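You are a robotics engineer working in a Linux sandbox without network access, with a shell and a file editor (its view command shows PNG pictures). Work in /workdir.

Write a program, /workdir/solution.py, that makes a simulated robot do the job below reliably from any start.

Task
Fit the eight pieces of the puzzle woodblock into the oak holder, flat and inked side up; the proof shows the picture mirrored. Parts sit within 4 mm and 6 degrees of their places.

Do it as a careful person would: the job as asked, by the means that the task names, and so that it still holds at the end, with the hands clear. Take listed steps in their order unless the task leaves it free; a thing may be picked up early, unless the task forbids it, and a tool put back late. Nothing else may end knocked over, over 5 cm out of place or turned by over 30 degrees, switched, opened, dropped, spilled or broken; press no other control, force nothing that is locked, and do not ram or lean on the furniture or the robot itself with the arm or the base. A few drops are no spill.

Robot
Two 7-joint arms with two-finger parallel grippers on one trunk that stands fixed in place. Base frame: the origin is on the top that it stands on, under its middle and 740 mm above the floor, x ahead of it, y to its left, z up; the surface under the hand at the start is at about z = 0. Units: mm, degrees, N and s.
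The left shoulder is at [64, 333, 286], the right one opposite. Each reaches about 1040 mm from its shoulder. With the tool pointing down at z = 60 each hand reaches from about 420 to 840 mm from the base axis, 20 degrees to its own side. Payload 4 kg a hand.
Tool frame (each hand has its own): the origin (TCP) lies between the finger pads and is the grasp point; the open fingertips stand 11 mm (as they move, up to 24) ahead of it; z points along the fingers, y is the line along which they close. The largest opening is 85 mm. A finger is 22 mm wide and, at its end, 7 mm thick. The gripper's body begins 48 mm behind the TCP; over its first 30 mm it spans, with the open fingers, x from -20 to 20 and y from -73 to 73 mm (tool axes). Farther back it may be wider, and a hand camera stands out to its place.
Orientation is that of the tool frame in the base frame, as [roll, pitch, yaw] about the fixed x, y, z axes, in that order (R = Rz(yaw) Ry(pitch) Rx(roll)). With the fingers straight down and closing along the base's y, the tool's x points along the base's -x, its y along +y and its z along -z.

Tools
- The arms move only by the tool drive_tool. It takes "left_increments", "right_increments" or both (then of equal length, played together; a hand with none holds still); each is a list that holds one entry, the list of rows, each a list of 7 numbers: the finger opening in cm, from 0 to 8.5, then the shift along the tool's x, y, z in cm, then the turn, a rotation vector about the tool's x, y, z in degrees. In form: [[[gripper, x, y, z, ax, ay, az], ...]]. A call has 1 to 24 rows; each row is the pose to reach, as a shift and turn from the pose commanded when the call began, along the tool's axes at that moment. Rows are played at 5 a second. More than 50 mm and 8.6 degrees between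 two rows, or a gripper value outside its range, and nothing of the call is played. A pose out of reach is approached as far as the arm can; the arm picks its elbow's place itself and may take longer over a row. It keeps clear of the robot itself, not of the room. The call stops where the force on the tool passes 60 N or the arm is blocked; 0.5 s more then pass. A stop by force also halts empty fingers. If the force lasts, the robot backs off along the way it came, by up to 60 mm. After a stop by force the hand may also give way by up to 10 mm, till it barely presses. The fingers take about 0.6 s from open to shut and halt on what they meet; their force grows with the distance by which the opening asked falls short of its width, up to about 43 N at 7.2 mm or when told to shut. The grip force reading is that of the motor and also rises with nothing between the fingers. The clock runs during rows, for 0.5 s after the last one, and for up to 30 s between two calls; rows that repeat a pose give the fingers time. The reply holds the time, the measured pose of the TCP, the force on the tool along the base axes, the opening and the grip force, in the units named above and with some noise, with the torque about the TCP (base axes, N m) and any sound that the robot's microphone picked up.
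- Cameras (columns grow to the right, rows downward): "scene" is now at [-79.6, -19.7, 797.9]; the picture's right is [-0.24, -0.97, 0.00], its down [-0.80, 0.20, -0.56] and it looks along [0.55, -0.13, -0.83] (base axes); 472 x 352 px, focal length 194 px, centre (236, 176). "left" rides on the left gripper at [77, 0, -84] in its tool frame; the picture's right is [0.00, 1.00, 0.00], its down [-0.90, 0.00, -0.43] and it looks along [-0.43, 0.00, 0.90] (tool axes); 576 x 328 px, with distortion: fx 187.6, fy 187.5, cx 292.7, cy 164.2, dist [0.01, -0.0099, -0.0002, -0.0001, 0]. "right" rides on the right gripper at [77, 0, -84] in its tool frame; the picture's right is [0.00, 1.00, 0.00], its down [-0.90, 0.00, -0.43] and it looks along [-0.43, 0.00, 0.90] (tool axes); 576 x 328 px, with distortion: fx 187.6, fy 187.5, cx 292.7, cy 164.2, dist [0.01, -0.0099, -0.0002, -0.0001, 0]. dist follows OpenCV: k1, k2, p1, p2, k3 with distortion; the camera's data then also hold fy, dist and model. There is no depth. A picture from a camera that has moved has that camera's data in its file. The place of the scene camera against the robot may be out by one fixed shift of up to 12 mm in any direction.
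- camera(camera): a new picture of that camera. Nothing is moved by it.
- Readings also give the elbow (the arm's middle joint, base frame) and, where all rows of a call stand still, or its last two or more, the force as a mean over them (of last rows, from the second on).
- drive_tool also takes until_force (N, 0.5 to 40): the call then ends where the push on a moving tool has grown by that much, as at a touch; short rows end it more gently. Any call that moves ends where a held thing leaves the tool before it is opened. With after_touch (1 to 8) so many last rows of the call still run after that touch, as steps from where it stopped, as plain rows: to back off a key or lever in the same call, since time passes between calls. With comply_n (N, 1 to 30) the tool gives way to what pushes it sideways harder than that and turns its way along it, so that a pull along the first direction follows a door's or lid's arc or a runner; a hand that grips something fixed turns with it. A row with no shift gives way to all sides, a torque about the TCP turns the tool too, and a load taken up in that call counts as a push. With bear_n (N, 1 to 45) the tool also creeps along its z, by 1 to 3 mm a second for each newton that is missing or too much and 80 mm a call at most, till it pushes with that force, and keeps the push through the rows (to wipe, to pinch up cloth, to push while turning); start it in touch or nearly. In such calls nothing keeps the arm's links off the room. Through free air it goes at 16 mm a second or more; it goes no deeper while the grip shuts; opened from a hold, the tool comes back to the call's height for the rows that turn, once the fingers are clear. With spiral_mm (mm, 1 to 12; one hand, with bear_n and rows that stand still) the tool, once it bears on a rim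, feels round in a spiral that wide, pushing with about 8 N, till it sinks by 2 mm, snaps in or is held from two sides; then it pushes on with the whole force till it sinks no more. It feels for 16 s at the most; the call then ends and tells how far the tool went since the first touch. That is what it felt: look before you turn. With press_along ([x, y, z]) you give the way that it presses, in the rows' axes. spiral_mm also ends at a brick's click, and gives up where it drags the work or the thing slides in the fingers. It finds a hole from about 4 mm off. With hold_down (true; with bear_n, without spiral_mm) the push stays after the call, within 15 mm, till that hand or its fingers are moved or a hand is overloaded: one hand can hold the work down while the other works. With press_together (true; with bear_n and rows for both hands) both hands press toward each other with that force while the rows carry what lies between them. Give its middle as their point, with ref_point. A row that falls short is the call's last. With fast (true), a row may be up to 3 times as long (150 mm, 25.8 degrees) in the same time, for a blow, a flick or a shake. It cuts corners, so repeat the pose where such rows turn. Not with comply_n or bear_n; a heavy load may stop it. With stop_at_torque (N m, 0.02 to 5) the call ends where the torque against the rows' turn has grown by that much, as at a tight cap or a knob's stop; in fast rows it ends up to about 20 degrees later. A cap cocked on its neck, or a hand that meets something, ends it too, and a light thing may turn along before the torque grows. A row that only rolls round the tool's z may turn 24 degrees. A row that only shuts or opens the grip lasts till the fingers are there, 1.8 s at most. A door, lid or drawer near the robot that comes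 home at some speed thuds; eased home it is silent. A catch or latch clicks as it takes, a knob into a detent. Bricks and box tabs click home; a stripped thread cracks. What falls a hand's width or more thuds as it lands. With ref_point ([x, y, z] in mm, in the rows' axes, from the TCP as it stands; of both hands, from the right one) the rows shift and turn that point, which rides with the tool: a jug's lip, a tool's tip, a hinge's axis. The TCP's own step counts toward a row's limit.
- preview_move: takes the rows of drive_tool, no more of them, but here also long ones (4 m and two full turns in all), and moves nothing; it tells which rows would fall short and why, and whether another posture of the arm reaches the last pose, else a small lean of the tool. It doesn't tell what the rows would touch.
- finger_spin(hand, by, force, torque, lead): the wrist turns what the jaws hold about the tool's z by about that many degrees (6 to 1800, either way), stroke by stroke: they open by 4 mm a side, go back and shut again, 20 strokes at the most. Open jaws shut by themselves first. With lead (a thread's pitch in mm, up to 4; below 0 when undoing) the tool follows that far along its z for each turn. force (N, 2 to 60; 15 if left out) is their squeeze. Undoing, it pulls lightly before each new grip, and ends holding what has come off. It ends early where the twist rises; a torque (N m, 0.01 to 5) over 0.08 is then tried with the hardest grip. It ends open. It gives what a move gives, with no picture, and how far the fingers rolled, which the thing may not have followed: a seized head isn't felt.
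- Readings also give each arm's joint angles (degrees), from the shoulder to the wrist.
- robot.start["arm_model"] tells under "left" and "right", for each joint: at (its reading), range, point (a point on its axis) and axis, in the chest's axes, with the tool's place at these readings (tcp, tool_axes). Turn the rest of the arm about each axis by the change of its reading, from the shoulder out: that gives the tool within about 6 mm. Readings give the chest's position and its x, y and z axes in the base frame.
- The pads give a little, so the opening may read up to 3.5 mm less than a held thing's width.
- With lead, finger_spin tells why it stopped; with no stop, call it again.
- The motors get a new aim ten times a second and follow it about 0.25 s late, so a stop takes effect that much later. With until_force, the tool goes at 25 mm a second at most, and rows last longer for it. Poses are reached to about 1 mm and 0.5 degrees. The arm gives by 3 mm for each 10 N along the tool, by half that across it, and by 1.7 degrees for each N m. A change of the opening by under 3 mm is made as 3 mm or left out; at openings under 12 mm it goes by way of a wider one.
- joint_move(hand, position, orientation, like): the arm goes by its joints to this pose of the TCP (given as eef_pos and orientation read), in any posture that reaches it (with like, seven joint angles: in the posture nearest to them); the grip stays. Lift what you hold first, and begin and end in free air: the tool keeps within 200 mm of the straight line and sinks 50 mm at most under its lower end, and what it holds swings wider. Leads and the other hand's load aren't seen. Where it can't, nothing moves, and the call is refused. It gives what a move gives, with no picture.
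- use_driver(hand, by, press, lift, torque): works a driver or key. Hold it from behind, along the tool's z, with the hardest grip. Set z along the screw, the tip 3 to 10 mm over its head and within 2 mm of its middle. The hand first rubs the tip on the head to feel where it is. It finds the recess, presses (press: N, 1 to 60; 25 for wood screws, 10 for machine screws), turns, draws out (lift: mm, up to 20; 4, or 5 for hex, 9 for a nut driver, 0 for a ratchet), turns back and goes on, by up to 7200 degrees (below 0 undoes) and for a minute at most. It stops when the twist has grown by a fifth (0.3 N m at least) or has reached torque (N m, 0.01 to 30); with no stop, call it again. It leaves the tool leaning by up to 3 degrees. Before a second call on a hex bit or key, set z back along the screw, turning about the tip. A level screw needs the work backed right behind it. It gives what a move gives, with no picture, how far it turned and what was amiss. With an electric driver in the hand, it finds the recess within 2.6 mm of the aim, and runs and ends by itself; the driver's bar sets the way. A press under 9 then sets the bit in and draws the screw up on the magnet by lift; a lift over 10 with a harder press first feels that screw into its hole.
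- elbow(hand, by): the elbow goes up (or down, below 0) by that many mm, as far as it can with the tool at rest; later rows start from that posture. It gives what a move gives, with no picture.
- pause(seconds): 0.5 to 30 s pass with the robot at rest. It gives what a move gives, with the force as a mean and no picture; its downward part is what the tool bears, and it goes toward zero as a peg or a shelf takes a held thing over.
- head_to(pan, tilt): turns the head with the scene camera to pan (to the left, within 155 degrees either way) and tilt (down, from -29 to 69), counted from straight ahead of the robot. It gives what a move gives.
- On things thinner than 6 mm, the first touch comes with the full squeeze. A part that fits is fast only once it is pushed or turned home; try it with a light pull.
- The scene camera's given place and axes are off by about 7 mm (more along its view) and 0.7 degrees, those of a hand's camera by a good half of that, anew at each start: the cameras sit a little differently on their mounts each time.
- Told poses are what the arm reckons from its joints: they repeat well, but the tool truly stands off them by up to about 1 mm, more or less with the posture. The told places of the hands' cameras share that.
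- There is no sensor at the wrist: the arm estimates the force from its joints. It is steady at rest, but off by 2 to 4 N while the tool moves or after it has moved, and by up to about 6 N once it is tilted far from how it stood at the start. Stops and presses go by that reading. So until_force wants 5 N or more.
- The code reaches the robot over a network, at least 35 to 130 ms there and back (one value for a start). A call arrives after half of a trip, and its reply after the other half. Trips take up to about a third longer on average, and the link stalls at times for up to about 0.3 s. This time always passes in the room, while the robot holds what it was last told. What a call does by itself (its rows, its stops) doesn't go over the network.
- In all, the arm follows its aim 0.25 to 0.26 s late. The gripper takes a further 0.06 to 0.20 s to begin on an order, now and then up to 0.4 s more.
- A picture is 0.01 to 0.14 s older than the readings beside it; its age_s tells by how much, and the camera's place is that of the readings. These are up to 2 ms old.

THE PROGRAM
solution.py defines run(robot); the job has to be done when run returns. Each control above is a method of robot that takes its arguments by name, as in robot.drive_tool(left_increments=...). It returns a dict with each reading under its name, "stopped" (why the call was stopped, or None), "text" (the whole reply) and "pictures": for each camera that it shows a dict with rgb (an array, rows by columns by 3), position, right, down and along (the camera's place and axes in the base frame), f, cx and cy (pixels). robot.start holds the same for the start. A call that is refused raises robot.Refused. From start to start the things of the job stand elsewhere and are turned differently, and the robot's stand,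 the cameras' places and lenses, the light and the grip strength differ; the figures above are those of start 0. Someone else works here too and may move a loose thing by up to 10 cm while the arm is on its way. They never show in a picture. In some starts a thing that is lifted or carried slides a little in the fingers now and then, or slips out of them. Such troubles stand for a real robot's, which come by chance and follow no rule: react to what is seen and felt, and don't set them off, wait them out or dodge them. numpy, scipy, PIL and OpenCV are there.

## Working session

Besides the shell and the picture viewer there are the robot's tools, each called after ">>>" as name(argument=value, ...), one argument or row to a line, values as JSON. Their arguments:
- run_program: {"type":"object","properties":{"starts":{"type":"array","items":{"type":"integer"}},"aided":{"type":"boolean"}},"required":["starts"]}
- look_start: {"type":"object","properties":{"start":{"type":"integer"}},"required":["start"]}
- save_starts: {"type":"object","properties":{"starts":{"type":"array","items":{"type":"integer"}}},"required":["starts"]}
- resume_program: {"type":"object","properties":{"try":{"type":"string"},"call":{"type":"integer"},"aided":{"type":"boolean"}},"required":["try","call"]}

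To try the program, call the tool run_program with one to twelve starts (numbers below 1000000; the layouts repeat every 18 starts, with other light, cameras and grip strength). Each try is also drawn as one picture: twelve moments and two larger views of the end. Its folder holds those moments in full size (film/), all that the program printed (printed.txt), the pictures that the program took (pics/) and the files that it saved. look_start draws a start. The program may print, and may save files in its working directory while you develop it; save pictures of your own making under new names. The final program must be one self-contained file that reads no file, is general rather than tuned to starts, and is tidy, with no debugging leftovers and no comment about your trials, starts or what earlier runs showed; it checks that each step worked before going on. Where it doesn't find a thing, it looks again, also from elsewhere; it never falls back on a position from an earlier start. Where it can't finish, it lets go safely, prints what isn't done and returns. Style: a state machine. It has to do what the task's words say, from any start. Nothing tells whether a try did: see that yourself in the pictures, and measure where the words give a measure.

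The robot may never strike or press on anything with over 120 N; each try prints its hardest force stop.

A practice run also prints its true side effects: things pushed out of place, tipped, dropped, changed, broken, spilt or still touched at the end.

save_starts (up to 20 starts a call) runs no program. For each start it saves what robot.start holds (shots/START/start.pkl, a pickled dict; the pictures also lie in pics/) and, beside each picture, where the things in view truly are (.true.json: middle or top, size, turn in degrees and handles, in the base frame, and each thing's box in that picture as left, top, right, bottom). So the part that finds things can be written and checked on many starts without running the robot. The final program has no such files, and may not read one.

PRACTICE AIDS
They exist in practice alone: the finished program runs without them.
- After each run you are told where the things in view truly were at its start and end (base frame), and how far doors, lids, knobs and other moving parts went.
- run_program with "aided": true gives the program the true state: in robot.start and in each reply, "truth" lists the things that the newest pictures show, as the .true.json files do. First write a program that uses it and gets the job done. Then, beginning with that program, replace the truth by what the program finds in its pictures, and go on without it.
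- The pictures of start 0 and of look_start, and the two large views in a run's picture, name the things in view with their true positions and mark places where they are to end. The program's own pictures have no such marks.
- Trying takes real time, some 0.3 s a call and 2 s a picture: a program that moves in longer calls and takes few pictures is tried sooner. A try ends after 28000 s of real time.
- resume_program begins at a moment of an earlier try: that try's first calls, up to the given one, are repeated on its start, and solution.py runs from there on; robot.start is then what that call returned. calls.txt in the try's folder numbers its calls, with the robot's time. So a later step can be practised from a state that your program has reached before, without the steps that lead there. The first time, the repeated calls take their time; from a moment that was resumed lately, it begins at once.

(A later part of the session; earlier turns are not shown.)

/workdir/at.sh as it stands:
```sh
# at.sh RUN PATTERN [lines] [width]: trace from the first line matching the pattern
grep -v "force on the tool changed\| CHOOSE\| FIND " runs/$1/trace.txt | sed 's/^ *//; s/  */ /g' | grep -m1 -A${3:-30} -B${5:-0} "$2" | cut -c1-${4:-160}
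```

```bash
cd /workdir && cat src/60_track.py src/65_tumbled.py src/90_dev.py; cat x3.py resume.py build.sh
```

```text
# ---------------------------------------------------------------- tracking

FLAT, SNUG, FREE = (10, 10, 0.01, 0.01, 0.01, 10), (0.5, 0.5, 0.01, 0.01, 0.01, 0.5), (10, 10, 6, 12, 12, 10)
VIEW_DOUBT = (1, 1, 1, 0.25, 0.25, 0.25)
NEAR_REACHES, WIDE_REACHES = (5, 2.5, 0, 0), (12, 8, 5, 3, 1.5, 0, 0)
GOOD_FIT, FAIR_FIT = 0.87, 0.62
HOME, NEAR_HOME = (3.3, 4.5), (25, 20)


def tilted_ways(pose, by=14):
    return [pose @ rigid(turn=turn) for turn in ((by, 0, 0), (-by, 0, 0), (0, by, 0), (0, -by, 0))]


def better(*fits):
    return max(fits, key=lambda fit: fit[0])


def convincing(merit, body):
    """A tilted fit has more ways to be wrong than a level one, so it has to be borne out better."""
    return merit > GOOD_FIT and (tilt_of(body.pose) < 12 or merit > 0.96)


def find_piece(view, shape, place):
    """Searches round a place for the piece, lying level, tilted, or up on others; returns (merit, body)."""
    best = (0.0, None)
    for height, tilt in ((BOARD_Z + THICKNESS, 14), (SEATED_Z + 10, 28)):
        guesses = [pose for _, pose in matches(view, shape, place, 45, height, 3)]
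        if guesses and shape.radius < 30:
            guesses = [guesses[0] @ level(0, 0, 0, turn) for turn in range(0, 360, 30)]
        found = best_fit(view, shape, guesses, FREE, WIDE_REACHES)
        if guesses and not convincing(*found):
            start = guesses[0] if found[1] is None else levelled(found[1].pose, height)
            found = better(found, best_fit(view, shape, tilted_ways(start, tilt), FREE, WIDE_REACHES))
        best = better(best, found)
        if convincing(*best):
            break
    return best


def settled(view, work, merit, body):
    """A piece that may well lie level on the board, the table or the holder's floor is taken to lie just so."""
    for height in (SEATED_Z,) if work.on_holder(body) else (BOARD_Z + THICKNESS, THICKNESS):
        above = body.rim()[:, 2] - height
        if above.min() > -3 and above.max() < (8 if height > THICKNESS else 3):
            flat = best_fit(view, body.shape, [levelled(body.pose, height)], FLAT, (2, 0, 0))
            if flat[0] > (merit - 0.03 if above.max() > 3 else 0):
                return flat[1]
    return body


def sightings(view, shape, work):
    """Places on or near the board that show a piece's colour; the proof's patches are left out."""
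    card = np.float32(view.project(work.proof.corners()))
    return [place for place in blobs(view, view.mask(shape.colour, sheen=False), shape)
            if work.board.distance(place) < 140 and cv2.pointPolygonTest(card, view.project(place).tolist(), False) < 0]


def observe(view, work):
    """Brings the loose pieces near the hand up to date, and notes where the others may be."""
    def near(place):
        return np.linalg.norm(place[:2] - view.tool[:2, 3]) < 120 + view.tool[2, 3]

    seen = set()
    for colour, shape in PIECES.items():
        if colour in work.fitted:
            continue
        old, places, best = work.loose.get(colour), sightings(view, shape, work), (0, None)
        if old is not None and near(old.place):
            best = best_fit(view, shape, [old.pose], FREE, NEAR_REACHES)
        for place in filter(near, places):
            if not convincing(*best):
                best = better(best, find_piece(view, shape, place))
        if best[0] > FAIR_FIT:
            work.loose[colour], work.hints[colour] = settled(view, work, *best), []
            seen.add(colour)
            continue
        if old is not None:
            pixels = view.project(carry_points(old.pose, shape.interior))[None]
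            shown = sample(view.clear(), pixels)
            if near(old.place) and shown.mean() > 0.4 and (sample(view.mask(colour), pixels) * shown).mean() < 0.2:
                del work.loose[colour]
        if colour not in work.loose:
            work.hints[colour] = places + work.hints[colour]
    return seen


def turned_like(pose, other):
    """Of the holder's two ways round, the one nearer to the other pose."""
    return pose @ level(0, 0, 0, 180 * (abs(wrap(yaw_of(pose) - yaw_of(other))) > 90))


def find_holder(view, work, covers=()):
    """The holder's pose in a hand's picture, fitted as one block with the pieces in it; None if it doesn't show."""
    last = work.holder.pose
    doubt = (6, 6, 0.7, 0.3, 0.3, 4) if view.lens.calibrated else (10, 10, 6, 0.3, 0.3, 10)

    def fit(guess, reaches):
        block = [Body(body.shape, guess @ inverse(last) @ body.pose) for body in (work.holder, *work.fitted.values())]
        hiding = [*block[1:], *covers]
        edges = adjust([(view, body) for body in block], {block[0]: doubt}, reaches, hiding, block[1:])
        merit = np.average([merit_of(measured, hiding) for measured in edges],
                           weights=[measured.usable.mean() ** 2 + 1e-6 for measured in edges])
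        return merit + 0.15 * (apart(block[0], last) < 4), block[0]

    best = fit(last, (6, 3, 1.5, 0))
    if best[0] < 0.8:
        best = better(best, *(fit(turned_like(pose, last), WIDE_REACHES)
                              for _, pose in matches(view, HOLDER, last[:3, 3], 150, RIM_Z, 2)))
    return levelled(best[1].pose, RIM_Z) if best[0] > FAIR_FIT else None


def shift_holder(work, pose):
    motion = pose @ inverse(work.holder.pose)
    for body in (work.holder, *work.fitted.values()):
        body.pose = motion @ body.pose


def track_holder(view, work, covers=()):
    """Fits the holder and the pieces in it to a hand's picture; False if the holder doesn't show."""
    fitted = list(work.fitted.values())
    pose = find_holder(view, work, covers)
    if pose is None:
        return False
    shift_holder(work, pose)
    doubts = {view: VIEW_DOUBT, **dict.fromkeys(fitted, SNUG)}
    adjust([(view, body) for body in (work.holder, *fitted)], doubts, (3, 0, 0), [*fitted, *covers])
    return True


def true_tool(view):
    """The tool's pose as the picture's own deviation has it."""
    return view.camera() @ inverse(view.told @ view.lens.pose) @ view.tool


def apart(body, pose):
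    """The farthest that a point of a body's outline lies from where it would at this pose."""
    return float(np.linalg.norm(body.rim() - carry_points(pose, body.shape.points), axis=1).max())


def track_held(view, shape, in_hand):
    """The piece in the fingers, or None. Its height and tilt are taken as known unless it has plainly slid."""
    def fit(guesses, doubt, reaches):
        return best_fit(view, shape, guesses, doubt, reaches, enough=0.28)

    guess, steady = true_tool(view) @ in_hand, (3, 3, 0.2, 0.3, 0.3, 3)
    merit, body = better(fit([guess], steady, (0, 0, 0)), fit([guess], steady, (6, 3, 0, 0)))
    if merit < 0.95:
        slid = fit([guess], (3, 3, 3, 3, 3, 3), (6, 3, 0, 0))
        if max(merit, slid[0]) < GOOD_FIT:
            slid = better(slid, fit([guess, *tilted_ways(guess)], FREE, (20, *WIDE_REACHES)))
        if slid[0] > merit + 0.08:
            merit, body = slid
    return body if merit > FAIR_FIT else None


def examine(views, work):
    """Fits the pieces in the holder, lying flat, to pictures from several sides; returns each one's least support."""
    bodies = list(work.fitted.values())
    doubts = {**dict.fromkeys(views, VIEW_DOUBT), **dict.fromkeys(bodies, FLAT)}
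    edges = adjust(list(itertools.product(views, [work.holder, *bodies])), doubts, NEAR_REACHES, bodies)
    return {body.shape.colour: min(measured.support() for measured in edges if measured.body is body)
            for body in bodies}


def lies_flat(body):
    return np.abs(body.rim()[:, 2] - SEATED_Z).max() < 3.2


def in_place(body, holder, within):
    """Whether a piece lies at its place, seen from above, within so many mm and degrees."""
    offset = inverse(holder.pose @ home_of(body.shape)) @ body.pose
    return np.linalg.norm(offset[:2, 3]) < within[0] and abs(yaw_of(offset)) < within[1]


# ---------------------------------------------------------- tumbled pieces

def stray_wood(view, work):
    """+1 where bare wood shows that no known thing accounts for, -1 where none shows, 0 where that can't be told."""
    holder, pieces = work.holder, [*work.fitted.values(), *work.loose.values()]
    known, opening = np.zeros(view.rgb.shape[:2], np.uint8), np.zeros((2, *view.rgb.shape[:2]), np.uint8)
    for image, depth in zip(opening, (0, RIM_Z - FLOOR_Z)):
        view.paint(image, [carry_points(holder.pose, solid(rectangle(*OPENING_SIZE), -depth))], 1)
    view.paint(known, holder.slices(), 1)
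    known[opening.all(0)] = 0
    view.paint(known, [polygon for body in pieces for polygon in body.slices()], 1)
    view.paint(known, [body.slices()[0] for body in pieces], 0)
    return view.evidence("bare") * (1 - cv2.dilate(known, np.ones((7, 7), np.uint8)))


def bare_patches(view, work, shape):
    """Places near the hand where a piece may lie on its side or its face."""
    mask = cv2.morphologyEx(np.uint8(stray_wood(view, work) > 0), cv2.MORPH_OPEN, np.ones((5, 5), np.uint8))
    return [place for place in blobs(view, mask, shape)
            if work.board.distance(place) < 80 and np.linalg.norm(place[:2] - view.tool[:2, 3]) < 170]


def on_edge(bearing):
    """The turn that stands a piece on its edge toward this bearing."""
    return rigid(turn=(90, 0, 0)) @ level(0, 0, 0, -90 - bearing)


def rests(shape):
    """The ways in which a piece may come to rest, as poses of its middle over the ground."""
    extents = np.array([shape.extent(bearing) for bearing in range(360)])
    steady = (extents == ndimage.minimum_filter1d(extents, 31, mode="wrap")) & (extents < 33)
    return ([rigid((0, 0, THICKNESS / 2), (turn, 0, 0)) for turn in (180, 40, -40)]
            + [raised(on_edge(bearing), extents[bearing]) for bearing in np.flatnonzero(steady)])


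def fit_tumbled(views, work, shape, place):
    """The piece near a place, posed so that its bare and inked faces cover what the pictures show; or None."""
    grid = np.mgrid[-99:100:3, -99:100:3].reshape(2, -1).T
    face, centred = solid(grid[shape.distance(grid) < 0]), rigid((0, 0, THICKNESS / 2))
    up = np.tile((0.0, 0.0, 1.0), (len(face), 1))
    depths = np.arange(1.5, THICKNESS, 3)
    spots = np.vstack([face, face - (0, 0, THICKNESS), *(shape.points[::2] - (0, 0, depth) for depth in depths)])
    normals = np.vstack([up, -up, *[shape.normals[::2]] * len(depths)])
    inked = np.arange(len(spots)) < len(face)
    evidence = [(view, cv2.GaussianBlur(view.evidence(shape.colour), (0, 0), 1),
                 cv2.GaussianBlur(stray_wood(view, work), (0, 0), 1.5)) for view in views]

    def votes(middle):
        pose, cast = middle @ centred, []
        points, facing = carry_points(pose, spots), normals @ pose[:3, :3].T
        for view, ink, wood in evidence:
            rays, pixels = view.camera()[:3, 3] - points, view.project(points)[None]
            size = np.maximum((rays * facing).sum(1), 0) / np.linalg.norm(rays, axis=1) ** 3
            cast.append(size * np.where(inked, sample(ink, pixels), sample(wood, pixels))[0])
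        return np.concatenate(cast)

    def refined(guess):
        def moved(x):
            return rigid(guess[:3, 3] + x[:3], x[3:]) @ rigid(-guess[:3, 3]) @ guess

        def loss(x):
            return -100 * votes(moved(x)).sum() + 2e-4 * x[2:5] @ x[2:5]

        return moved(optimize.minimize(loss, np.zeros(6), method="BFGS", options={"eps": 0.3, "maxiter": 30}).x)

    ground = SEATED_Z - 9 if work.beyond_holder(place) < 0 else BOARD_Z
    guesses = [max((level(*place[:2], ground, side + yaw) @ rest for yaw in range(0, 180, 10)),
                   key=lambda guess: votes(guess).sum()) for rest in rests(shape) for side in (0, 180)]
    best = max(map(refined, guesses), key=lambda middle: votes(middle).sum())
    return Body(shape, best @ centred) if votes(best).sum() > 0.7 * np.abs(votes(best)).sum() else None


def tipped(shape, bearing, angle=None):
    """Tips a flat piece up about its foot toward this bearing; by default so little that it falls back."""
    extent = shape.extent(bearing)
    edge = level(0, 0, -THICKNESS, bearing) @ rigid((extent, 0, 0))
    angle = angle or math.degrees(math.atan2(extent, THICKNESS / 2)) - 9
    return edge @ rigid(turn=(0, angle, 0)) @ inverse(edge)


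def turning_grasps(body):
    """Grasps with which a piece that stands on its edge or lies on its face can be turned inked side up."""
    shape, grasps = body.shape, []
    if body.pose[2, 2] < -0.7:
        for rank, (offset, turn) in enumerate(FITTING[shape.colour][2]):
            tips, width = pinch(shape, offset, turn, THICKNESS - 5)
            for end, (flip, lean) in itertools.product((0, 180), ((0, 38), (180, -43))):
                hinge = tipped(shape, turn + end, 90 if shape.extent(turn + end) < 30 else None)
                grasps.append(Grasp(tips @ level(0, 0, 0, end + flip) @ DOWN, width, lean, 0, rank, hinge))
        return grasps
    bearing = math.degrees(math.atan2(-body.pose[2, 1], -body.pose[2, 0]))
    x, _, z = carry_points(on_edge(bearing), shape.points).T
    for offset in range(-45, 46, 15):
        height = z[np.abs(x - offset) < 4].max(initial=-99) + shape.extent(bearing)
        if height > 21:
            tips = inverse(on_edge(bearing)) @ rigid((offset, THICKNESS / 2, max(15, height - 13) - shape.extent(bearing)))
            grasps += [Grasp(tips @ level(0, 0, 0, flip), THICKNESS, lean, 0, abs(offset) / 15, tipped(shape, bearing))
                       for flip in (0, 180) for lean in (0, -15, 15, -30, 30)]
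    return grasps


def plain_grasps(body):
    """Upright grasps across the piece just as it lies, with which it can only be laid down elsewhere."""
    points = np.vstack([carry_points(body.pose, body.shape.points - (0, 0, depth))
                        for depth in np.linspace(0, THICKNESS, 7)])
    slant = level(0, 0, 0, -yaw_of(body.pose)) @ rigid(-body.place) @ body.pose
    hinge = raised(slant, -THICKNESS - Body(body.shape, slant).lowest())

    def across(turn, offset):
        frame = level(*points.mean(0)[:2], 0, turn)
        x, y, z = carry_points(inverse(frame), points).T
        y, z = y[np.abs(x - offset) < PAD_HALF], z[np.abs(x - offset) < PAD_HALF]
        if len(y) < 2:
            return frame, math.inf
        widest = min(z[y < y.min() + 2].max(), z[y > y.max() - 2].max())
        return frame @ level(offset, (y.min() + y.max()) / 2, widest, 0), float(np.ptp(y))

    grasps = []
    for offset in range(-60, 61, 10):
        pinches = [across(turn, offset) for turn in range(0, 360, 5)]
        for i, (tips, width) in enumerate(pinches):
            if 14 < width < 66 and width <= pinches[i - 1][1] and width <= pinches[(i + 1) % len(pinches)][1]:
                grasps += [Grasp(inverse(body.pose) @ raised(tips, -depth), width, 0, 0,
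                                 20 + width / 15 + abs(offset) / 15 - depth / 2, hinge) for depth in (8, 5.5, 3)]
    return grasps


# ---- development tail
import pickle, sys, traceback, io, base64
np.set_printoptions(precision=2, suppress=True, linewidth=200)
import builtins
TRACE = []
def note(*a):
    TRACE.append(' '.join(map(str, a)))
    if LOUD: builtins.print(*a)
def print(*a):
    note(*a)
    if not LOUD and not a[0].endswith('is fitted'): builtins.print(*a)
LOUD = __name__ == 'dev'
def slim(r):
    r = dict(r)
    r['pictures'] = {c: {k: v for k, v in p.items() if k != 'rgb'} for c, p in (r.get('pictures') or {}).items()}
    return r
class Recorder:
    def __init__(s, robot):
        s.r, s.start, s.Refused, s.log, s.t, s.snaps = robot, robot.start, robot.Refused, [], 0, []
    def __getattr__(s, name):
        def call(**kw):
            try: r = getattr(s.r, name)(**kw)
            except s.Refused as e:
                s.log.append((name, kw, str(e))); raise
            s.log.append((name, kw, slim(r))); s.t = r.get('t', s.t)
            if r.get('stopped'): note('      #%d stop: %s' % (len(s.log), r['stopped'][:90]))
            return r
        return call
def trace(robot):
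    g = globals()
    def spy(owner, name, show):
        f = owner[name] if isinstance(owner, dict) else getattr(owner, name)
        def w(*a, **k):
            r = f(*a, **k); m = show(r, *a, **k)
            if m: note('      #%d' % len(robot.log), name, m)
            return r
        if isinstance(owner, dict): owner[name] = w
        else: setattr(owner, name, w)
    def P(p): return '(%.1f %.1f %.1f yaw %.1f tilt %.1f)' % (*p[:3, 3], yaw_of(p), tilt_of(p))
    g['P'] = P
    def state(name):
        f = getattr(Job, name)
        def w(self):
            note('#%d t=%.0f %s %s %s' % (len(robot.log), robot.t, name.upper(), self.colour, self.arm.name if self.arm else '')); robot.snaps.append((len(robot.log), name, freeze(self))); return f(self)
        setattr(Job, name, w)
    for st in State:
        if st is not State.DONE: state(st.name.lower())
    spy(g, 'best_fit', lambda r, v, sh, gs, d, re, *a, **k: '%s n%d r%d merit %.2f %s' % (sh.colour, len(gs), re[0], r[0], P(r[1].pose) if r[1] else '') if r[0] < .8 and len(gs) and re[0] else None)
    spy(g, 'observe', lambda r, v, w: ' '.join(c + P(w.loose[c].pose) for c in r) or '-')
    spy(Job, 'calibrate', lambda r, j: '%s %s %s holder %s' % (j.arm.name, j.arm.lens.pose[:3, 3], turn_of(j.arm.lens.pose), P(j.work.holder.pose)))
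    spy(Job, 'best_grasp', lambda r, j, b, may_set_aside=True, **k: may_set_aside and (r and 'cost %.1f %s lean %d roll %d w %.1f at %s fits %s twist %.0f' % (r[0], r[1].name, r[2].lean, r[2].roll, r[2].width, r[2].tool[:2, 3], r[3], r[1].posture(b.pose @ r[2].tool).twist) or 'none'))
    def over(b, j):
        p = j.work.pocket(j.shape); e = p.entry(); z = b.rim()[:, 2] - 18; at = j.work.in_holder(b)
        d = j.grasp.tool @ j.in_hand
        return 'at %s entry %s clear %.2f of %.2f bottom %.1f..%.1f inhand %s %s' % (at - p.home, e - p.home, p.clearance(at), p.clearance(e), z.min(), z.max(), d[:3, 3].round(1), turn_of(d).round(1))
    spy(Job, 'see_over_holder', over)
    spy(Job, 'see_in_holder', lambda b, j, v: 'none' if b is None else '%s z %.1f..%.1f felt %s holder %s' % (j.work.in_holder(b) - (*b.shape.home, 0), b.rim()[:, 2].min(), b.rim()[:, 2].max(), j.felt_flat, P(j.work.holder.pose)))
    spy(g, 'examine', lambda r, v, w: ' '.join('%s %.2f %s' % (c[:3], s, (w.in_holder(w.fitted[c]) - (*PIECES[c].home, 0)).round(1)) for c, s in r.items()))
    spy(g, 'fit_tumbled', lambda b, *a: 'none' if b is None else '%s x %s z %s low %.1f' % (b.place, b.pose[:3, 0], b.pose[:3, 2], b.lowest()))
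    spy(Job, 'take_anyhow', lambda r, j, b, gs: '%s of %d %s' % (r, len(gs), r and 'cost %.1f w %.1f opening %.1f' % (j.grasp.cost, j.grasp.width, j.arm.opening)))
    spy(g, 'bare_patches', lambda r, *a: r and str(r))
    spy(Arm, 'feel', lambda r, a, *k, **kk: 'left %.1f z %.1f' % (r, a.pose[2, 3]))
KINDS = dict(Arm=Arm, Lens=Lens, Body=Body, Workplace=Workplace, Proof=Proof, Board=Board, Grasp=Grasp)
def freeze(job):
    class Pk(pickle.Pickler):
        def persistent_id(s, o):
            if isinstance(o, Recorder): return ('robot', 0)
            if isinstance(o, Shape): return ('shape', o.colour)
            if isinstance(o, Grasp) and o.exit < 20: return ('grasp', next((c, i) for c, gs in GRASPS.items() for i, x in enumerate(gs) if x is o))
            if isinstance(o, type) and o in KINDS.values(): return ('kind', o.__name__)
        def reducer_override(s, o):
            return (type(o).__new__, (type(o),), o.__dict__) if type(o) in KINDS.values() else NotImplemented
    b = io.BytesIO(); Pk(b).dump(job.__dict__); return b.getvalue()
def thaw(data, robot):
    class Un(pickle.Unpickler):
        def persistent_load(s, p):
            k, v = p
            return robot if k == 'robot' else KINDS[v] if k == 'kind' else GRASPS[v[0]][v[1]] if k == 'grasp' else PIECES.get(v, HOLDER)
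    job = Job.__new__(Job); job.__dict__.update(Un(io.BytesIO(data)).load()); return job
RESUME = None
def run(robot):
    rec = Recorder(robot); trace(rec)
    try:
        if RESUME:
            job = thaw(base64.b64decode(RESUME[1]), rec)
            for k, v in RESUME[2].items(): job.__dict__.setdefault(k, v)
            Job.survey = lambda j: State[RESUME[0].upper()]
            if 'experiment' in globals(): experiment(job)
            else: job.run()
        else: Job(rec).run()
    except Exception: traceback.print_exc(file=sys.stdout)
    finally:
        if type(robot).__name__ != 'Fake': open('trace.txt', 'w').write('\n'.join(TRACE) + '\n'); pickle.dump((slim(robot.start), rec.log, rec.snaps), open('log.pkl', 'wb'))
def experiment(job):
    job.arms[0].crooked = job.arms[1].crooked = False
    rng, done, carry = np.random.default_rng(int(job.work.holder.place[0] * 1000) + SEED), {}, Job.carry
    def evil(j):
        done[j.colour] = done.get(j.colour, 0) + 1
        if done[j.colour] == 1 or (done[j.colour] == 2 and rng.random() < 0.4):
            goal = raised(j.work.holder.pose @ home_of(j.shape), CARRY_Z - FLOOR_Z) @ inverse(j.in_hand)
            poses = j.way_to(goal)
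            near = [i for i, p in enumerate(poses) if j.work.beyond_holder((p @ j.in_hand)[:3, 3]) < 35]
            k = max(1, int(rng.choice(near)))
            rows = [[float(v) for v in (0 if i < k else (j.arm.opening + 7) / 10, *s[:3, 3] / 10, *turn_of(s))]
                    for i, s in enumerate(inverse(j.arm.aim) @ np.array((poses + [goal] * 2)[:k + 2]))]
            if len(rows) <= 24:
                j.arm.note(j.robot.drive_tool(**{j.arm.name + '_increments': [rows]})); j.arm.aim = j.arm.pose.copy()
                j.setbacks[j.colour] -= 1
                raise Setback('DROPPED')
        return carry(j)
    Job.carry = evil
    job.run()
SEED = 0
# usage: resume.py RUN CALL [extra.py]  -> solution.py that goes on from the snapshot at that call
import sys,pickle,base64
_,log,snaps=pickle.load(open(f'runs/{sys.argv[1]}/log.pkl','rb'))
n,name,data=[s for s in snaps if s[0]<=int(sys.argv[2])][-1]
first=[s for s in snaps if s[0]==n][0]; n,name,data=first
t=open('dev.py').read()+'\nRESUME = (%r, %r, {})\n'%(name,base64.b64encode(data))
if len(sys.argv)>3: t+=open(sys.argv[3]).read()
open('solution.py','w').write(t); print('resume at call',n,name)
cd /workdir; cat src/00_head.py src/05_outlines.py src/[1-8]*.py > core.py; cat core.py src/90_dev.py > dev.py
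if [ "$1" = clean ]; then cp core.py solution.py; else cp dev.py solution.py; fi
```

```bash
cd /workdir && cat src/10_geometry.py src/20_vision.py src/30_scene.py
```

```text
# ---------------------------------------------------------------- geometry

def rigid(shift=(0, 0, 0), turn=(0, 0, 0)):
    """A 4x4 pose from a shift (mm) and a rotation vector (degrees)."""
    pose = np.eye(4)
    pose[:3, :3] = cv2.Rodrigues(np.radians(np.array(turn, float)))[0]
    pose[:3, 3] = shift
    return pose


def level(x, y, z, yaw):
    return rigid((x, y, z), (0, 0, yaw))


def inverse(pose):
    return np.linalg.inv(pose)


def carry_points(pose, points):
    return np.asarray(points, float) @ pose[:3, :3].T + pose[:3, 3]


def turn_of(matrix):
    return Rotation.from_matrix(matrix[:3, :3]).as_rotvec(degrees=True)


def yaw_of(pose):
    return math.degrees(math.atan2(pose[1, 0] - pose[0, 1], pose[0, 0] + pose[1, 1]))


def tilt_of(pose):
    return math.degrees(math.acos(min(1.0, pose[2, 2])))


def levelled(pose, height=None):
    return level(pose[0, 3], pose[1, 3], pose[2, 3] if height is None else height, yaw_of(pose))


def raised(pose, by):
    return rigid((0, 0, by)) @ pose


def wrap(angle):
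    return (angle + 180) % 360 - 180


def solid(points, z=0.0):
    return np.column_stack([points, np.full(len(points), z)])


def rectangle(width, height):
    return np.array([(-1, -1), (1, -1), (1, 1), (-1, 1)]) * (width / 2, height / 2)


def resample(polygon, step):
    ring = np.vstack([polygon, polygon[:1]])
    along = np.r_[0, np.cumsum(np.linalg.norm(np.diff(ring, axis=0), axis=1))]
    at = np.linspace(0, along[-1], int(along[-1] / step), endpoint=False)
    return np.column_stack([np.interp(at, along, ring[:, 0]), np.interp(at, along, ring[:, 1])])


class Shape:
    """A flat-topped thing. Its frame lies in the middle of its top face, with z up."""

    GRID, REACH = 0.25, 125

    def __init__(self, colour, outline, thickness, hole=None):
        moments = cv2.moments(np.float32(outline))
        self.colour, self.thickness, self.hollow = colour, thickness, hole is not None
        self.home = np.array([moments["m10"], moments["m01"]]) / moments["m00"]
        self.outline = np.array(outline, float) - self.home
        self.radius = np.linalg.norm(self.outline, axis=1).max()
        rings = [(self.outline, thickness)]
        if self.hollow:
            rings.append((hole[::-1] - self.home, RIM_Z - FLOOR_Z))

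        points, normals, walls, smooth = [], [], [], []
        for ring, wall in rings:
            samples = resample(ring, 2.5 if self.hollow else 1.5)
            before, after = samples - np.roll(samples, 1, 0), np.roll(samples, -1, 0) - samples
            tangent = (before + after) / np.linalg.norm(before + after, axis=1)[:, None]
            points.append(samples)
            normals.append(np.column_stack([tangent[:, 1], -tangent[:, 0]]))
            walls.append(np.full(len(samples), float(wall)))
            smooth.append((np.roll(tangent, 1, 0) * np.roll(tangent, -1, 0)).sum(1) > 0.9)
        self.points, self.normals = solid(np.vstack(points)), solid(np.vstack(normals))
        self.walls, self.smooth = np.concatenate(walls), np.concatenate(smooth)

        size = int(2 * self.REACH / self.GRID) + 1
        filled = np.zeros((size, size), np.uint8)
        cv2.fillPoly(filled, [np.int32(np.round((ring + self.REACH) / self.GRID * 16)) for ring, _ in rings],
                     255, cv2.LINE_8, 4)
        outside = cv2.distanceTransform(255 - filled, cv2.DIST_L2, cv2.DIST_MASK_PRECISE)
        within = cv2.distanceTransform(filled, cv2.DIST_L2, cv2.DIST_MASK_PRECISE)
        self.field = (outside - np.maximum(within - 1, 0)) * self.GRID
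        self.area = np.count_nonzero(filled) * self.GRID ** 2
        grid = np.mgrid[-110:110:4, -110:110:4].reshape(2, -1).T
        self.interior = solid(grid[self.distance(grid) < -4])
        self.stencils = None

    def distance(self, points):
        """Signed distance of points (own frame, seen from above) from the outline; negative inside."""
        flat = np.asarray(points, float)[..., :2]
        near = np.clip(flat, -self.REACH, self.REACH)
        cells = (near + self.REACH) / self.GRID
        found = ndimage.map_coordinates(self.field, [cells[..., 1], cells[..., 0]], order=1, mode="nearest")
        return found + np.linalg.norm(flat - near, axis=-1)

    def extent(self, bearing):
        """How far the outline reaches from the middle toward a bearing."""
        return float((self.outline @ level(0, 0, 0, bearing)[:2, 0]).max())

    def templates(self):
        """(yaw, stencil) pairs: positive on the shape, negative in a band round it."""
        if self.stencils is None:
            half = math.ceil((self.radius + 8) / MATCH_STEP)
            axis = np.arange(-half, half + 1) * MATCH_STEP
            grid = solid(np.stack(np.meshgrid(axis, axis), -1).reshape(-1, 2))
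            self.stencils = []
            for yaw in range(0, 180 if self.hollow else 360, 5 if self.hollow else 10):
                distance = self.distance(carry_points(level(0, 0, 0, -yaw), grid)).reshape(len(axis), -1)
                on, off = distance < 0, (distance > 0) & (distance < 8)
                self.stencils.append((yaw, np.float32(on / on.sum() - off / off.sum()) / 2))
        return self.stencils


class Body:
    """A shape at a pose in the base frame."""

    def __init__(self, shape, pose):
        self.shape, self.pose = shape, pose

    @property
    def place(self):
        return self.pose[:3, 3]

    def distance(self, points):
        return self.shape.distance(carry_points(inverse(self.pose), points))

    def top_at(self, points):
        """Height of the top face's plane over or under these points."""
        normal = self.pose[:3, 2]
        return self.place[2] - (np.asarray(points)[..., :2] - self.place[:2]) @ normal[:2] / normal[2]

    def rim(self):
        return carry_points(self.pose, self.shape.points)

    def foot(self):
        return carry_points(self.pose, self.shape.points - (0, 0, self.shape.thickness))

    def lowest(self):
        return float(min(self.rim()[:, 2].min(), self.foot()[:, 2].min()))

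    def slices(self):
        """The outline at several depths; together they cover the body in a picture."""
        return [carry_points(self.pose, solid(self.shape.outline, -depth))
                for depth in np.linspace(0, self.shape.thickness, 7)]


def tip_ahead(opening):
    """How far the fingertips stand ahead of the TCP at this opening."""
    return float(np.interp(opening, (0, 25, 35, 45, 55, 65, 75, 85), (24, 23.9, 23.1, 21.8, 19.9, 17.5, 14.6, 11)))


# ------------------------------------------------------------------ vision

class Lens:
    """What is learnt about one camera: its colour cast and how it sits on its mount."""

    def __init__(self, rgb):
        pixels = cv2.resize(rgb, None, fx=0.25, fy=0.25, interpolation=cv2.INTER_AREA).reshape(-1, 3) + 1.0
        pixels = pixels[(pixels.min(1) > 50) & (pixels.max(1) < 250)]
        tints, cast = np.log(pixels[:, [0, 2]] / pixels[:, 1:2]), np.zeros(2)
        for width in (0.12, 0.08, 0.05, 0.04, 0.04):
            weight = np.exp(-((tints - cast) ** 2).sum(1) / (2 * width ** 2))
            cast = weight @ tints / (weight.sum() + 1e-9)
        self.white = np.float32(np.exp([cast[0], 0, cast[1]]))
        self.pose = np.eye(4)
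        self.calibrated = False


class View:
    """One picture with its camera. `pose` is this picture's own small deviation from the told place."""

    def __init__(self, picture, lens, tool=None, opening=85.0):
        self.lens, self.tool, self.opening, self.pose = lens, tool, opening, np.eye(4)
        self.rgb = np.float32(picture["rgb"]) / lens.white
        self.hsv = cv2.cvtColor(cv2.GaussianBlur(self.rgb, (0, 0), 0.6) / 255, cv2.COLOR_RGB2HSV)
        self.told = rigid(picture["position"])
        axes = np.column_stack([picture["right"], picture["down"], picture["along"]])
        self.told[:3, :3] = Rotation.from_matrix(axes).as_matrix()
        self.focal = np.array([picture["f"], picture.get("fy", picture["f"])], float)
        self.centre = np.array([picture["cx"], picture["cy"]], float)
        self.warp = np.array(picture.get("dist", np.zeros(5)), float)
        self.masks = {}

    def camera(self):
        return self.told @ self.lens.pose @ self.pose

    def bend(self, flat):
        k1, k2, p1, p2, k3 = self.warp
        x, y = flat[..., 0], flat[..., 1]
        r2 = x * x + y * y
        gain = 1 + r2 * (k1 + r2 * (k2 + r2 * k3))
        return np.stack([x * gain + 2 * p1 * x * y + p2 * (r2 + 2 * x * x),
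                         y * gain + p1 * (r2 + 2 * y * y) + 2 * p2 * x * y], -1)

    def project(self, points):
        """Pixels of points in the base frame; what lies far out of view lands outside the picture."""
        local = carry_points(inverse(self.camera()), points)
        flat = local[..., :2] / np.maximum(local[..., 2:], 1e-3)
        spread = np.maximum(np.linalg.norm(flat, axis=-1, keepdims=True) / 2, 1)
        return self.bend(flat / spread) * self.focal + self.centre

    def ground(self, pixel, height):
        """Where a pixel's ray meets a level plane, or None."""
        bent = (np.array(pixel, float) - self.centre) / self.focal
        flat = bent.copy()
        for _ in range(4):
            flat += bent - self.bend(flat)
        camera = self.camera()
        ray = camera[:3, :3] @ (*flat, 1)
        return camera[:3, 3] + ray * (height - camera[2, 3]) / ray[2] if ray[2] < -0.1 else None

    def mask(self, colour, sheen=True):
        """1 where the colour shows; with sheen, also where a highlight has paled it."""
        if (colour, sheen) not in self.masks:
            hue, spread, rise, palest, dullest, purest, darkest = COLOURS[colour]
            h, s, v = np.moveaxis(self.hsv, -1, 0)
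            self.masks[colour, sheen] = np.float32((np.abs(wrap(h - hue - rise * (s - 0.7))) < spread) & (v > darkest)
                                                   & (s > (palest if sheen else dullest)) & (s < purest))
        return self.masks[colour, sheen]

    def paint(self, image, polygons, value):
        for polygon in polygons:
            cv2.fillPoly(image, [np.int32(np.round(self.project(polygon)))], value)

    def clear(self, covers=()):
        """1 where the picture shows neither the gripper nor one of the covering bodies."""
        hidden = np.zeros(self.rgb.shape[:2], np.uint8)
        shapes = [polygon for body in covers for polygon in body.slices()]
        if self.tool is not None:
            half, tip = self.opening / 2, tip_ahead(self.opening)
            inner = 0.73 * half
            finger = np.array([(half, tip - 2), (half + 7, tip - 2), (half + 7, tip - 11), (half + 12, tip - 11),
                               (half + 12, tip - 37), (half + 31, tip - 42), (half + 35, tip - 50), (85, -70),
                               (0, -70), (0, -48), (min(inner, 22), -48), (inner, tip - 53), (inner, tip - 25)])
            for side in (1, -1):
                shapes.append(carry_points(self.tool, np.column_stack(
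                    [np.full(len(finger), 11), side * finger[:, 0], finger[:, 1]])))
        self.paint(hidden, shapes, 1)
        margin = 7 if self.lens.calibrated else 21
        return np.float32(1 - cv2.dilate(hidden, cv2.getStructuringElement(cv2.MORPH_ELLIPSE, (margin, margin))))

    def evidence(self, colour):
        """+1 where this colour shows, -1 where another does, 0 where the gripper is in the way."""
        return (2 * self.mask(colour) - 1) * self.clear()

    def overhead(self, image, middle, half, height, step):
        """An image of this view, redrawn on a level square: rows along y, columns along x."""
        axis = np.arange(-math.ceil(half / step), math.ceil(half / step) + 1) * step
        x, y = np.meshgrid(middle[0] + axis, middle[1] + axis)
        return sample(image, self.project(np.stack([x, y, np.full_like(x, height)], -1)))


def sample(image, pixels):
    """Bilinear samples at an array (rows, columns, 2) of pixels; 0 outside the image."""
    return cv2.remap(image, np.float32(pixels), None, cv2.INTER_LINEAR, borderValue=0)


class Edges:
    """Where a body's outline truly runs in a view, measured across the outline as it is now posed.

    With a reach (px) the edge is the step in the colour mask; without, it is taken from the
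    blend of the colours on its two sides, to a fraction of a pixel.
    """

    def __init__(self, view, body, clear, reach=0):
        self.view, self.body, shape = view, body, body.shape
        pixels = view.project(body.rim())
        tangents = np.cross((0, 0, 1), shape.normals)
        along = view.project(carry_points(body.pose, shape.points + 0.2 * tangents)) - pixels
        spacing = np.linalg.norm(along, axis=1) + 1e-9
        across = np.column_stack([-along[:, 1], along[:, 0]]) / spacing[:, None]
        feet = view.project(carry_points(body.pose, shape.points - np.outer(shape.walls, (0, 0, 1))))
        wall = ((feet - pixels) * across).sum(1)

        def profile(image, offsets):
            return sample(image, pixels[:, None] + offsets[None, :, None] * across[:, None])

        visible = profile(clear, np.array([-3.0, 0, 3])).min(1) > 0.99
        if reach:
            offsets = np.arange(-reach - 3.0, reach + 3.1, 0.5)
            step = ndimage.correlate1d(profile(view.mask(shape.colour), offsets), [1] * 6 + [0] + [-1] * 6, axis=1) / 6
            step = (step * (1 - 0.3 * np.abs(offsets) / reach) * (profile(clear, offsets) > 0.99))[:, 6:-6]
            shift, weight = offsets[6:-6][step.argmax(1)], np.float32(step.max(1) > 0.4)
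            weight = weight * np.where(shape.hollow & (wall > 2), 0.3, 1)
            self.usable = visible
        else:
            colours = profile(view.rgb, np.arange(-2.75, 2.8, 0.5))
            inner, outer = colours[:, :2].mean(1), colours[:, -2:].mean(1)
            shade = outer / (np.linalg.norm(outer, axis=1, keepdims=True) + 1e-6)
            axis = inner - outer - (0.7 if shape.hollow else 0.88) * ((inner - outer) * shade).sum(1, keepdims=True) * shade
            axis /= np.linalg.norm(axis, axis=1, keepdims=True) + 1e-6
            contrast = ((inner - outer) * axis).sum(1) + 1e-6
            share = ((colours - outer[:, None]) * axis[:, None]).sum(2) / contrast[:, None]
            shift = np.clip(share[:, 2:-2], -0.15, 1.15).sum(1) * 0.5 - 2
            ragged = np.abs(np.diff(np.clip(share, -0.1, 1.1), axis=1)).sum(1) - 1
            coloured = profile(view.mask(shape.colour), np.array([-3.0, -2.0])).mean(1) > 0.5
            self.usable = visible & shape.smooth
            weight = (coloured & (ragged < 0.9)) * np.clip((contrast - 8) / 25, 0, 1)
            weight = weight * np.where((wall > 0.3) & (wall < 3.5), 0.3, 1)
        self.across, self.found = across, pixels + shift[:, None] * across
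        self.shift, self.weight = shift, weight * self.usable * np.sqrt(np.minimum(spacing * 4, 1))

    def support(self):
        """Share of the outline in view that an edge in the picture bears out."""
        found = self.shift[self.weight > 0.02]
        swell = np.clip(np.median(found), -EDGE_SWELL, EDGE_SWELL) if len(found) else 0
        return float(np.exp(-((found - swell) / 0.9) ** 2).sum() / max(self.usable.sum(), 20))

    def equations(self):
        """Misfits (px) with their derivatives by the body's pose and by the camera's."""
        rim, camera = self.body.rim(), self.view.camera()
        misfit = ((self.view.project(rim) - self.found) * self.across).sum(1)
        local = carry_points(inverse(camera), rim)
        depth = np.maximum(local[:, 2:], 1)
        slope = np.column_stack([self.across, -(self.across * local[:, :2] / depth).sum(1)])
        slope *= self.view.focal[0] / depth
        pull = slope @ camera[:3, :3].T
        return (misfit, np.hstack([pull, np.radians(np.cross(rim - self.body.place, pull))]),
                -np.hstack([slope, np.radians(np.cross(local, slope))]))


def adjust(pairs, doubts, reaches, covers=(), riders=()):
    """Fits poses to the pictures by their edges; returns the last Edges of each pair.

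    pairs: (view, body) to measure. doubts: for each body, lens or view that may change, the standard
    deviations of its present pose (3 shifts, 3 turns). reaches: the search widths of the rounds.
    riders: bodies that go along with the first one in doubts.
    Each outline may seem a little swollen or shrunk all round, as bright and dark things do.
    """
    slot = {item: slice(6 * i, 6 * i + 6) for i, item in enumerate(doubts)}
    stiffness = 1 / np.concatenate([np.array(doubt, float) for doubt in doubts.values()]) ** 2
    moved, carrier = np.zeros(len(stiffness)), next(iter(doubts))
    clear = [view.clear([c for c in covers if c is not body and c.place[2] > body.place[2] + 4])
             for view, body in pairs]
    for reach in reaches:
        measured = [Edges(view, body, free, reach) for (view, body), free in zip(pairs, clear)]
        noise = 0.5 + 0.4 * reach
        for _ in range(3):
            normal, gradient = np.diag(stiffness), stiffness * moved
            for edges in measured:
                misfit, by_body, by_camera = edges.equations()
                jacobian = np.zeros((len(misfit), len(moved)))
                for item, part in ((edges.body, by_body), (edges.view, by_camera), (edges.view.lens, by_camera)):
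                    if item in slot:
                        jacobian[:, slot[item]] = part
                if edges.body in riders:
                    lever = np.radians(np.cross(edges.body.place - carrier.place, by_body[:, :3]))
                    jacobian[:, :6] = np.hstack([by_body[:, :3], by_body[:, 3:] + lever])
                weight = (edges.weight / noise) ** 2 / (1 + (misfit / (0.7 * noise)) ** 2)
                swell, total = weight @ jacobian, weight.sum() + 1 / EDGE_SWELL ** 2
                normal += jacobian.T @ (jacobian * weight[:, None]) - np.outer(swell, swell) / total
                gradient += jacobian.T @ (misfit * weight) - swell * (misfit @ weight) / total
            change = -np.linalg.solve(normal, gradient)
            moved += change
            for item, part in slot.items():
                shift, turn = change[part][:3], change[part][3:]
                if isinstance(item, Body):
                    motion = rigid(item.place + shift, turn) @ rigid(-item.place)
                    for body in (item, *riders) if item is carrier else (item,):
                        body.pose = motion @ body.pose
                else:
                    item.pose = item.pose @ rigid(shift, turn)
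    return [Edges(view, body, free) for (view, body), free in zip(pairs, clear)]


def matches(view, shape, middle, half, height, count):
    """The best (score, pose) of a level shape within a square, with clearly different yaws."""
    image = view.overhead(view.evidence(shape.colour), middle, half + shape.radius + 12, height, MATCH_STEP)
    found = []
    for yaw, stencil in shape.templates():
        scores = cv2.matchTemplate(image, stencil, cv2.TM_CCORR)
        _, score, _, cell = cv2.minMaxLoc(scores)
        shift = (np.array(cell) - (len(scores) - 1) / 2) * MATCH_STEP
        found.append((score, yaw, level(*(middle[:2] + shift), height, yaw)))
    best = []
    for score, yaw, pose in sorted(found, key=lambda entry: -entry[0]):
        if score > 0.25 and all(abs(wrap(yaw - yaw_of(other))) > 25 for _, other in best):
            best.append((score, pose))
    return [entry for entry in best[:count] if entry[0] > best[0][0] - 0.2]


def merit_of(edges, covers=(), enough=0.4):
    """How well the picture bears out a body's outline and colour, from 0 to 1; so much of the outline must show."""
    view, body, shape = edges.view, edges.body, edges.body.shape
    inside = view.project(carry_points(body.pose, shape.interior))[None]
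    shown = sample(view.clear([c for c in covers if c.place[2] > body.place[2] + 4]), inside) > 0.99
    filled = (sample(view.mask(shape.colour), inside) * shown).sum() / max(shown.sum(), 1)
    seen = edges.usable.sum() / shape.smooth.sum()
    return edges.support() * min(1.0, filled / 0.75) * min(1.0, seen / (0.2 if shape.hollow else enough))


def best_fit(view, shape, guesses, doubt, reaches, enough=0.4):
    """Fits the shape from each guessed pose; returns (merit, body) of the best."""
    best = (0.0, None)
    for guess in guesses:
        body = Body(shape, guess)
        merit = merit_of(*adjust([(view, body)], {body: doubt}, reaches), enough=enough)
        if merit > best[0]:
            best = (merit, body)
    return best


def blobs(view, mask, shape):
    """Places of the mask's patches that are about as large as a piece."""
    count, _, stats, middles = cv2.connectedComponentsWithStats(np.uint8(mask))
    places = []
    for i in range(1, count):
        corners = [view.ground(middles[i] + step, BOARD_Z + THICKNESS) for step in ((0, 0), (1, 0), (0, 1))]
        if stats[i, cv2.CC_STAT_AREA] >= 12 and all(corner is not None for corner in corners):
            pixel = np.linalg.norm(np.cross(corners[1] - corners[0], corners[2] - corners[0]))
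            if 0.2 < stats[i, cv2.CC_STAT_AREA] * pixel / shape.area < 3:
                places.append(corners[0])
    return places


# ------------------------------------------------------------ the workplace

PIECES = {colour: Shape(colour, np.array([pair.split(",") for pair in text.split()], float) / 10, THICKNESS)
          for colour, text in OUTLINES.items()}
HOLDER = Shape("oak", rectangle(*HOLDER_SIZE), RIM_Z - BOARD_Z, rectangle(*OPENING_SIZE))


class Proof:
    """The card that shows the picture mirrored and enlarged. It leans back along its y."""

    SCALE, LEAN, MIDDLE_Z, HALF_WIDTH, HEIGHT, DEPTH = 1.46, math.radians(30), 140, 160, 240, 110

    def __init__(self, pose):
        self.pose = pose

    @classmethod
    def on_card(cls, points):
        x, y = np.asarray(points, float).T
        return np.column_stack([x, y * math.sin(cls.LEAN), cls.MIDDLE_Z + y * math.cos(cls.LEAN)])

    @classmethod
    def find(cls, view, near):
        """Searches for the place where the card's colours fit the picture; None if they fit nowhere."""
        middle, yaw, score = near[:2], 0, 0
        for half, step, turns, count in ((450, 25, range(0, 360, 20), 4), (30, 5, range(-15, 16, 5), 16)):
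            axis = np.arange(-half, half + 1, step)
            places = solid(middle + np.stack(np.meshgrid(axis, axis), -1).reshape(-1, 2))
            scores = np.zeros((len(turns), len(places)))
            for (i, turn), (colour, shape) in itertools.product(enumerate(turns), PIECES.items()):
                spots = shape.interior[np.linspace(0, len(shape.interior) - 1, count).astype(int), :2] + shape.home
                spots = carry_points(level(0, 0, 0, yaw + turn), cls.on_card(spots * (-cls.SCALE, cls.SCALE)))
                scores[i] += sample(view.mask(colour, False), view.project(places[:, None] + spots)).mean(1) / len(PIECES)
            i, j = np.unravel_index(scores.argmax(), scores.shape)
            middle, yaw, score = places[j, :2], yaw + turns[i], scores[i, j]
        return cls(level(*middle, 0, yaw)) if score > 0.4 else None

    def corners(self):
        return carry_points(self.pose, self.on_card(rectangle(2 * self.HALF_WIDTH, 2 * self.DEPTH)))

    def distance(self, points):
        """How far points stay outside the card and its stand."""
        x, y, z = np.moveaxis(carry_points(inverse(self.pose), points), -1, 0)
        before = (z - self.MIDDLE_Z) * math.sin(self.LEAN) - y * math.cos(self.LEAN)
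        return np.max([before, np.abs(x) - self.HALF_WIDTH, z - self.HEIGHT, y - self.DEPTH], axis=0)


class Board:
    """The work board: a rectangle of bare wood round the holder."""

    def __init__(self, view, holder):
        step, half = 5, 600
        wood = view.overhead(view.mask("wood"), holder.place, half, BOARD_Z, step)
        wood = cv2.morphologyEx(np.uint8(wood > 0.5), cv2.MORPH_OPEN, np.ones((5, 5), np.uint8))
        cv2.circle(wood, (half // step, half // step), int(HOLDER.radius / step), 1, -1)
        labels = cv2.connectedComponents(wood)[1]
        cells = np.argwhere(labels == labels[half // step, half // step])[:, ::-1]
        points = cells * step - half
        points = points[np.linalg.norm(points, axis=1) > HOLDER.radius + step] + holder.place[:2]
        local = np.vstack([carry_points(inverse(holder.pose), solid(points))[:, :2], HOLDER.outline])
        low, high = np.percentile(local, (0.3, 99.7), axis=0)
        self.pose, self.half = levelled(holder.pose @ rigid((*(low + high) / 2, 0)), BOARD_Z), (high - low) / 2

    def distance(self, points):
        """How far points lie beyond the board's edge, seen from above; negative on it."""
        return (np.abs(carry_points(inverse(self.pose), points)[..., :2]) - self.half).max(-1)

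    def grid(self, step, margin):
        x, y = (np.linspace(-half, half, 1 + round(2 * half / step)) for half in np.maximum(self.half - margin, 0))
        return carry_points(self.pose, solid(np.stack(np.meshgrid(x, y), -1).reshape(-1, 2)))
```

```bash
cd /workdir && export OMP_NUM_THREADS=1 && sh build.sh && python resume.py 019_start39 7 x3.py
```

```text
resume at call 7 choose
```

>>> resume_program(
  try="019_start39",
  call=7,
)

```text
start 39: the program ran to its end; ended at 744 s after 518 calls; force stops 0; side effects: none; picture: runs/024_start39/film.png
truly, at the start (base frame, mm): orange woodblock piece middle [377.0, 373.0, 18.0], turned -104.0 degrees; yellow woodblock piece middle [350.0, 212.0, 18.0], turned -143.0 degrees; pink woodblock piece middle [416.0, -191.0, 18.0], turned -82.0 degrees; green woodblock piece middle [278.0, 350.0, 18.0], turned -140.0 degrees; purple woodblock piece middle [479.0, -289.0, 18.0], turned 11.0 degrees; teal woodblock piece middle [459.0, 259.0, 18.0], turned -90.0 degrees; blue woodblock piece middle [213.0, -302.0, 16.0], turned -15.0 degrees; red woodblock piece middle [340.0, -372.0, 18.0], turned -10.0 degrees; oak block holder middle [340.0, 10.0, 16.0], turned -90.0 degrees; woodblock work board middle [360.0, 10.0, 5.0], turned -90.0 degrees; woodblock proof middle [600.0, -90.0, 120.0], turned -90.0 degrees
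truly, at the end (base frame, mm): orange woodblock piece middle [363.0, 6.0, 23.0], turned -89.0 degrees; yellow woodblock piece middle [382.0, 58.0, 23.0], turned -90.0 degrees; pink woodblock piece middle [379.0, -29.0, 23.0], turned -90.0 degrees; green woodblock piece middle [356.0, 54.0, 23.0], turned -89.0 degrees; purple woodblock piece middle [350.0, -37.0, 23.0], turned -89.0 degrees; teal woodblock piece middle [315.0, 10.0, 23.0], turned -89.0 degrees; blue woodblock piece middle [292.0, -22.0, 23.0], turned -90.0 degrees; red woodblock piece middle [295.0, 55.0, 23.0], turned -90.0 degrees; paint jar lid middle [688.0, 781.0, 160.0], turned 24.0 degrees; paint pail lid middle [778.0, 507.0, 171.0], turned 12.0 degrees; paint jar middle [688.0, 781.0, 125.0], turned 24.0 degrees
truly, parts that move: titanium white pail handle turns from -126 (shut) to 126 (open) degrees: 126 at the start, 126 to 126 on the way, 126 at the end
CARRY red: DROPPED
CARRY blue: DROPPED
CARRY blue: DROPPED
CARRY pink: DROPPED
CARRY yellow: DROPPED
CARRY orange: DROPPED
CARRY orange: DROPPED
TURN_UP orange: the grip is not as wide as the piece
CARRY green: DROPPED
CARRY green: DROPPED
PICK teal: the piece has moved
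CARRY teal: DROPPED
All eight pieces lie in the holder.
```

```bash
cd /workdir; sh at.sh 024_start39 "CARRY teal: DROPPED" 50 200 2; for r in runs/018_* runs/019_*; do echo $r $(grep -m1 CHOOSE $r/trace.txt); done
```

```text
#470 observe teal(403.0 265.6 27.0 yaw -86.6 tilt 0.0)
#472 feel left 0.0 z 44.0
CARRY teal: DROPPED
#477 t=691 RECOVER teal left
#481 observe teal(358.4 133.3 45.6 yaw -90.6 tilt 10.5)
#481 t=695 PICK teal left
#481 best_grasp cost 0.6 left lean 0 roll 0 w 23.7 at [-2. 1.42] fits True twist -90
#484 observe teal(358.3 133.9 46.4 yaw -90.5 tilt 11.0)
#486 feel left 0.0 z 63.5
#490 t=705 CARRY teal left
#491 t=707 INSERT teal left
#492 see_over_holder at [-0.49 -0.84 -0.28] entry [-0.08 0.39 -0.18] clear 0.09 of 0.68 bottom 43.2..43.9 inhand [0.5 0.3 0.1] [0.2 0.8 0. ]
#494 see_over_holder at [-0.15 0.76 -0.29] entry [-0.08 0.36 -0.19] clear 0.23 of 0.62 bottom 34.5..35.7 inhand [0.5 0.3 0.1] [0.2 0.9 0. ]
#496 see_over_holder at [0.13 0.64 0.21] entry [-0.08 0.35 -0.21] clear 0.25 of 0.59 bottom 35.4..35.6 inhand [0.5 0.3 0. ] [ 0.2 1. -0.1]
#497 feel left 9.1 z 56.2
#498 see_over_holder at [0.35 0.34 0.31] entry [-0.07 0.38 -0.19] clear 0.57 of 0.59 bottom 19.3..20.3 inhand [ 0.7 0.2 -0. ] [0.2 1.4 0. ]
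#501 t=718 VERIFY teal left
#502 see_in_holder [0.18 0.44 0.52] z 32.0..32.0 felt False holder (340.0 10.4 23.0 yaw -89.9 tilt 0.0)
#502 t=718 PRESS teal left
#505 feel left 5.1 z 56.1
#509 t=729 VERIFY teal left
#510 see_in_holder [0.18 0.42 0.52] z 32.0..32.0 felt True holder (340.3 10.3 23.0 yaw -89.9 tilt 0.0)
teal is fitted
#510 t=729 INSPECT None left
#514 examine pin 0.95 [0.4 0.4 0.1] yel 0.97 [-0.4 0.5 0.3] ora 0.97 [0.1 0.8 0.5] gre 0.92 [0.2 0.1 0.3] pur 0.98 [-0.1 0.5 1.2] blu 0.94 [ 0.3 -0.3 -0.4] red 0.98 [-0.3 -0.2 0.1] tea 0.97 [0.3 0.1 0
#514 t=734 FINISH None left
All eight pieces lie in the holder.
runs/018_start45 #6 t=17 CHOOSE None
runs/018_start46 #6 t=17 CHOOSE None
runs/018_start47 #7 t=18 CHOOSE None
runs/018_start48 #6 t=16 CHOOSE None
runs/018_start49 #8 t=33 CHOOSE None
runs/018_start50 #7 t=17 CHOOSE None
runs/018_start51 #7 t=24 CHOOSE None
runs/018_start52 #7 t=19 CHOOSE None
runs/018_start53 #7 t=18 CHOOSE None
runs/019_start36 #6 t=17 CHOOSE None
runs/019_start37 #7 t=18 CHOOSE None
runs/019_start38 #7 t=17 CHOOSE None
runs/019_start39 #7 t=19 CHOOSE None
runs/019_start40 #7 t=17 CHOOSE None
runs/019_start41 #7 t=17 CHOOSE None
runs/019_start42 #7 t=18 CHOOSE None
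runs/019_start43 #7 t=18 CHOOSE None
runs/019_start44 #6 t=19 CHOOSE None
```

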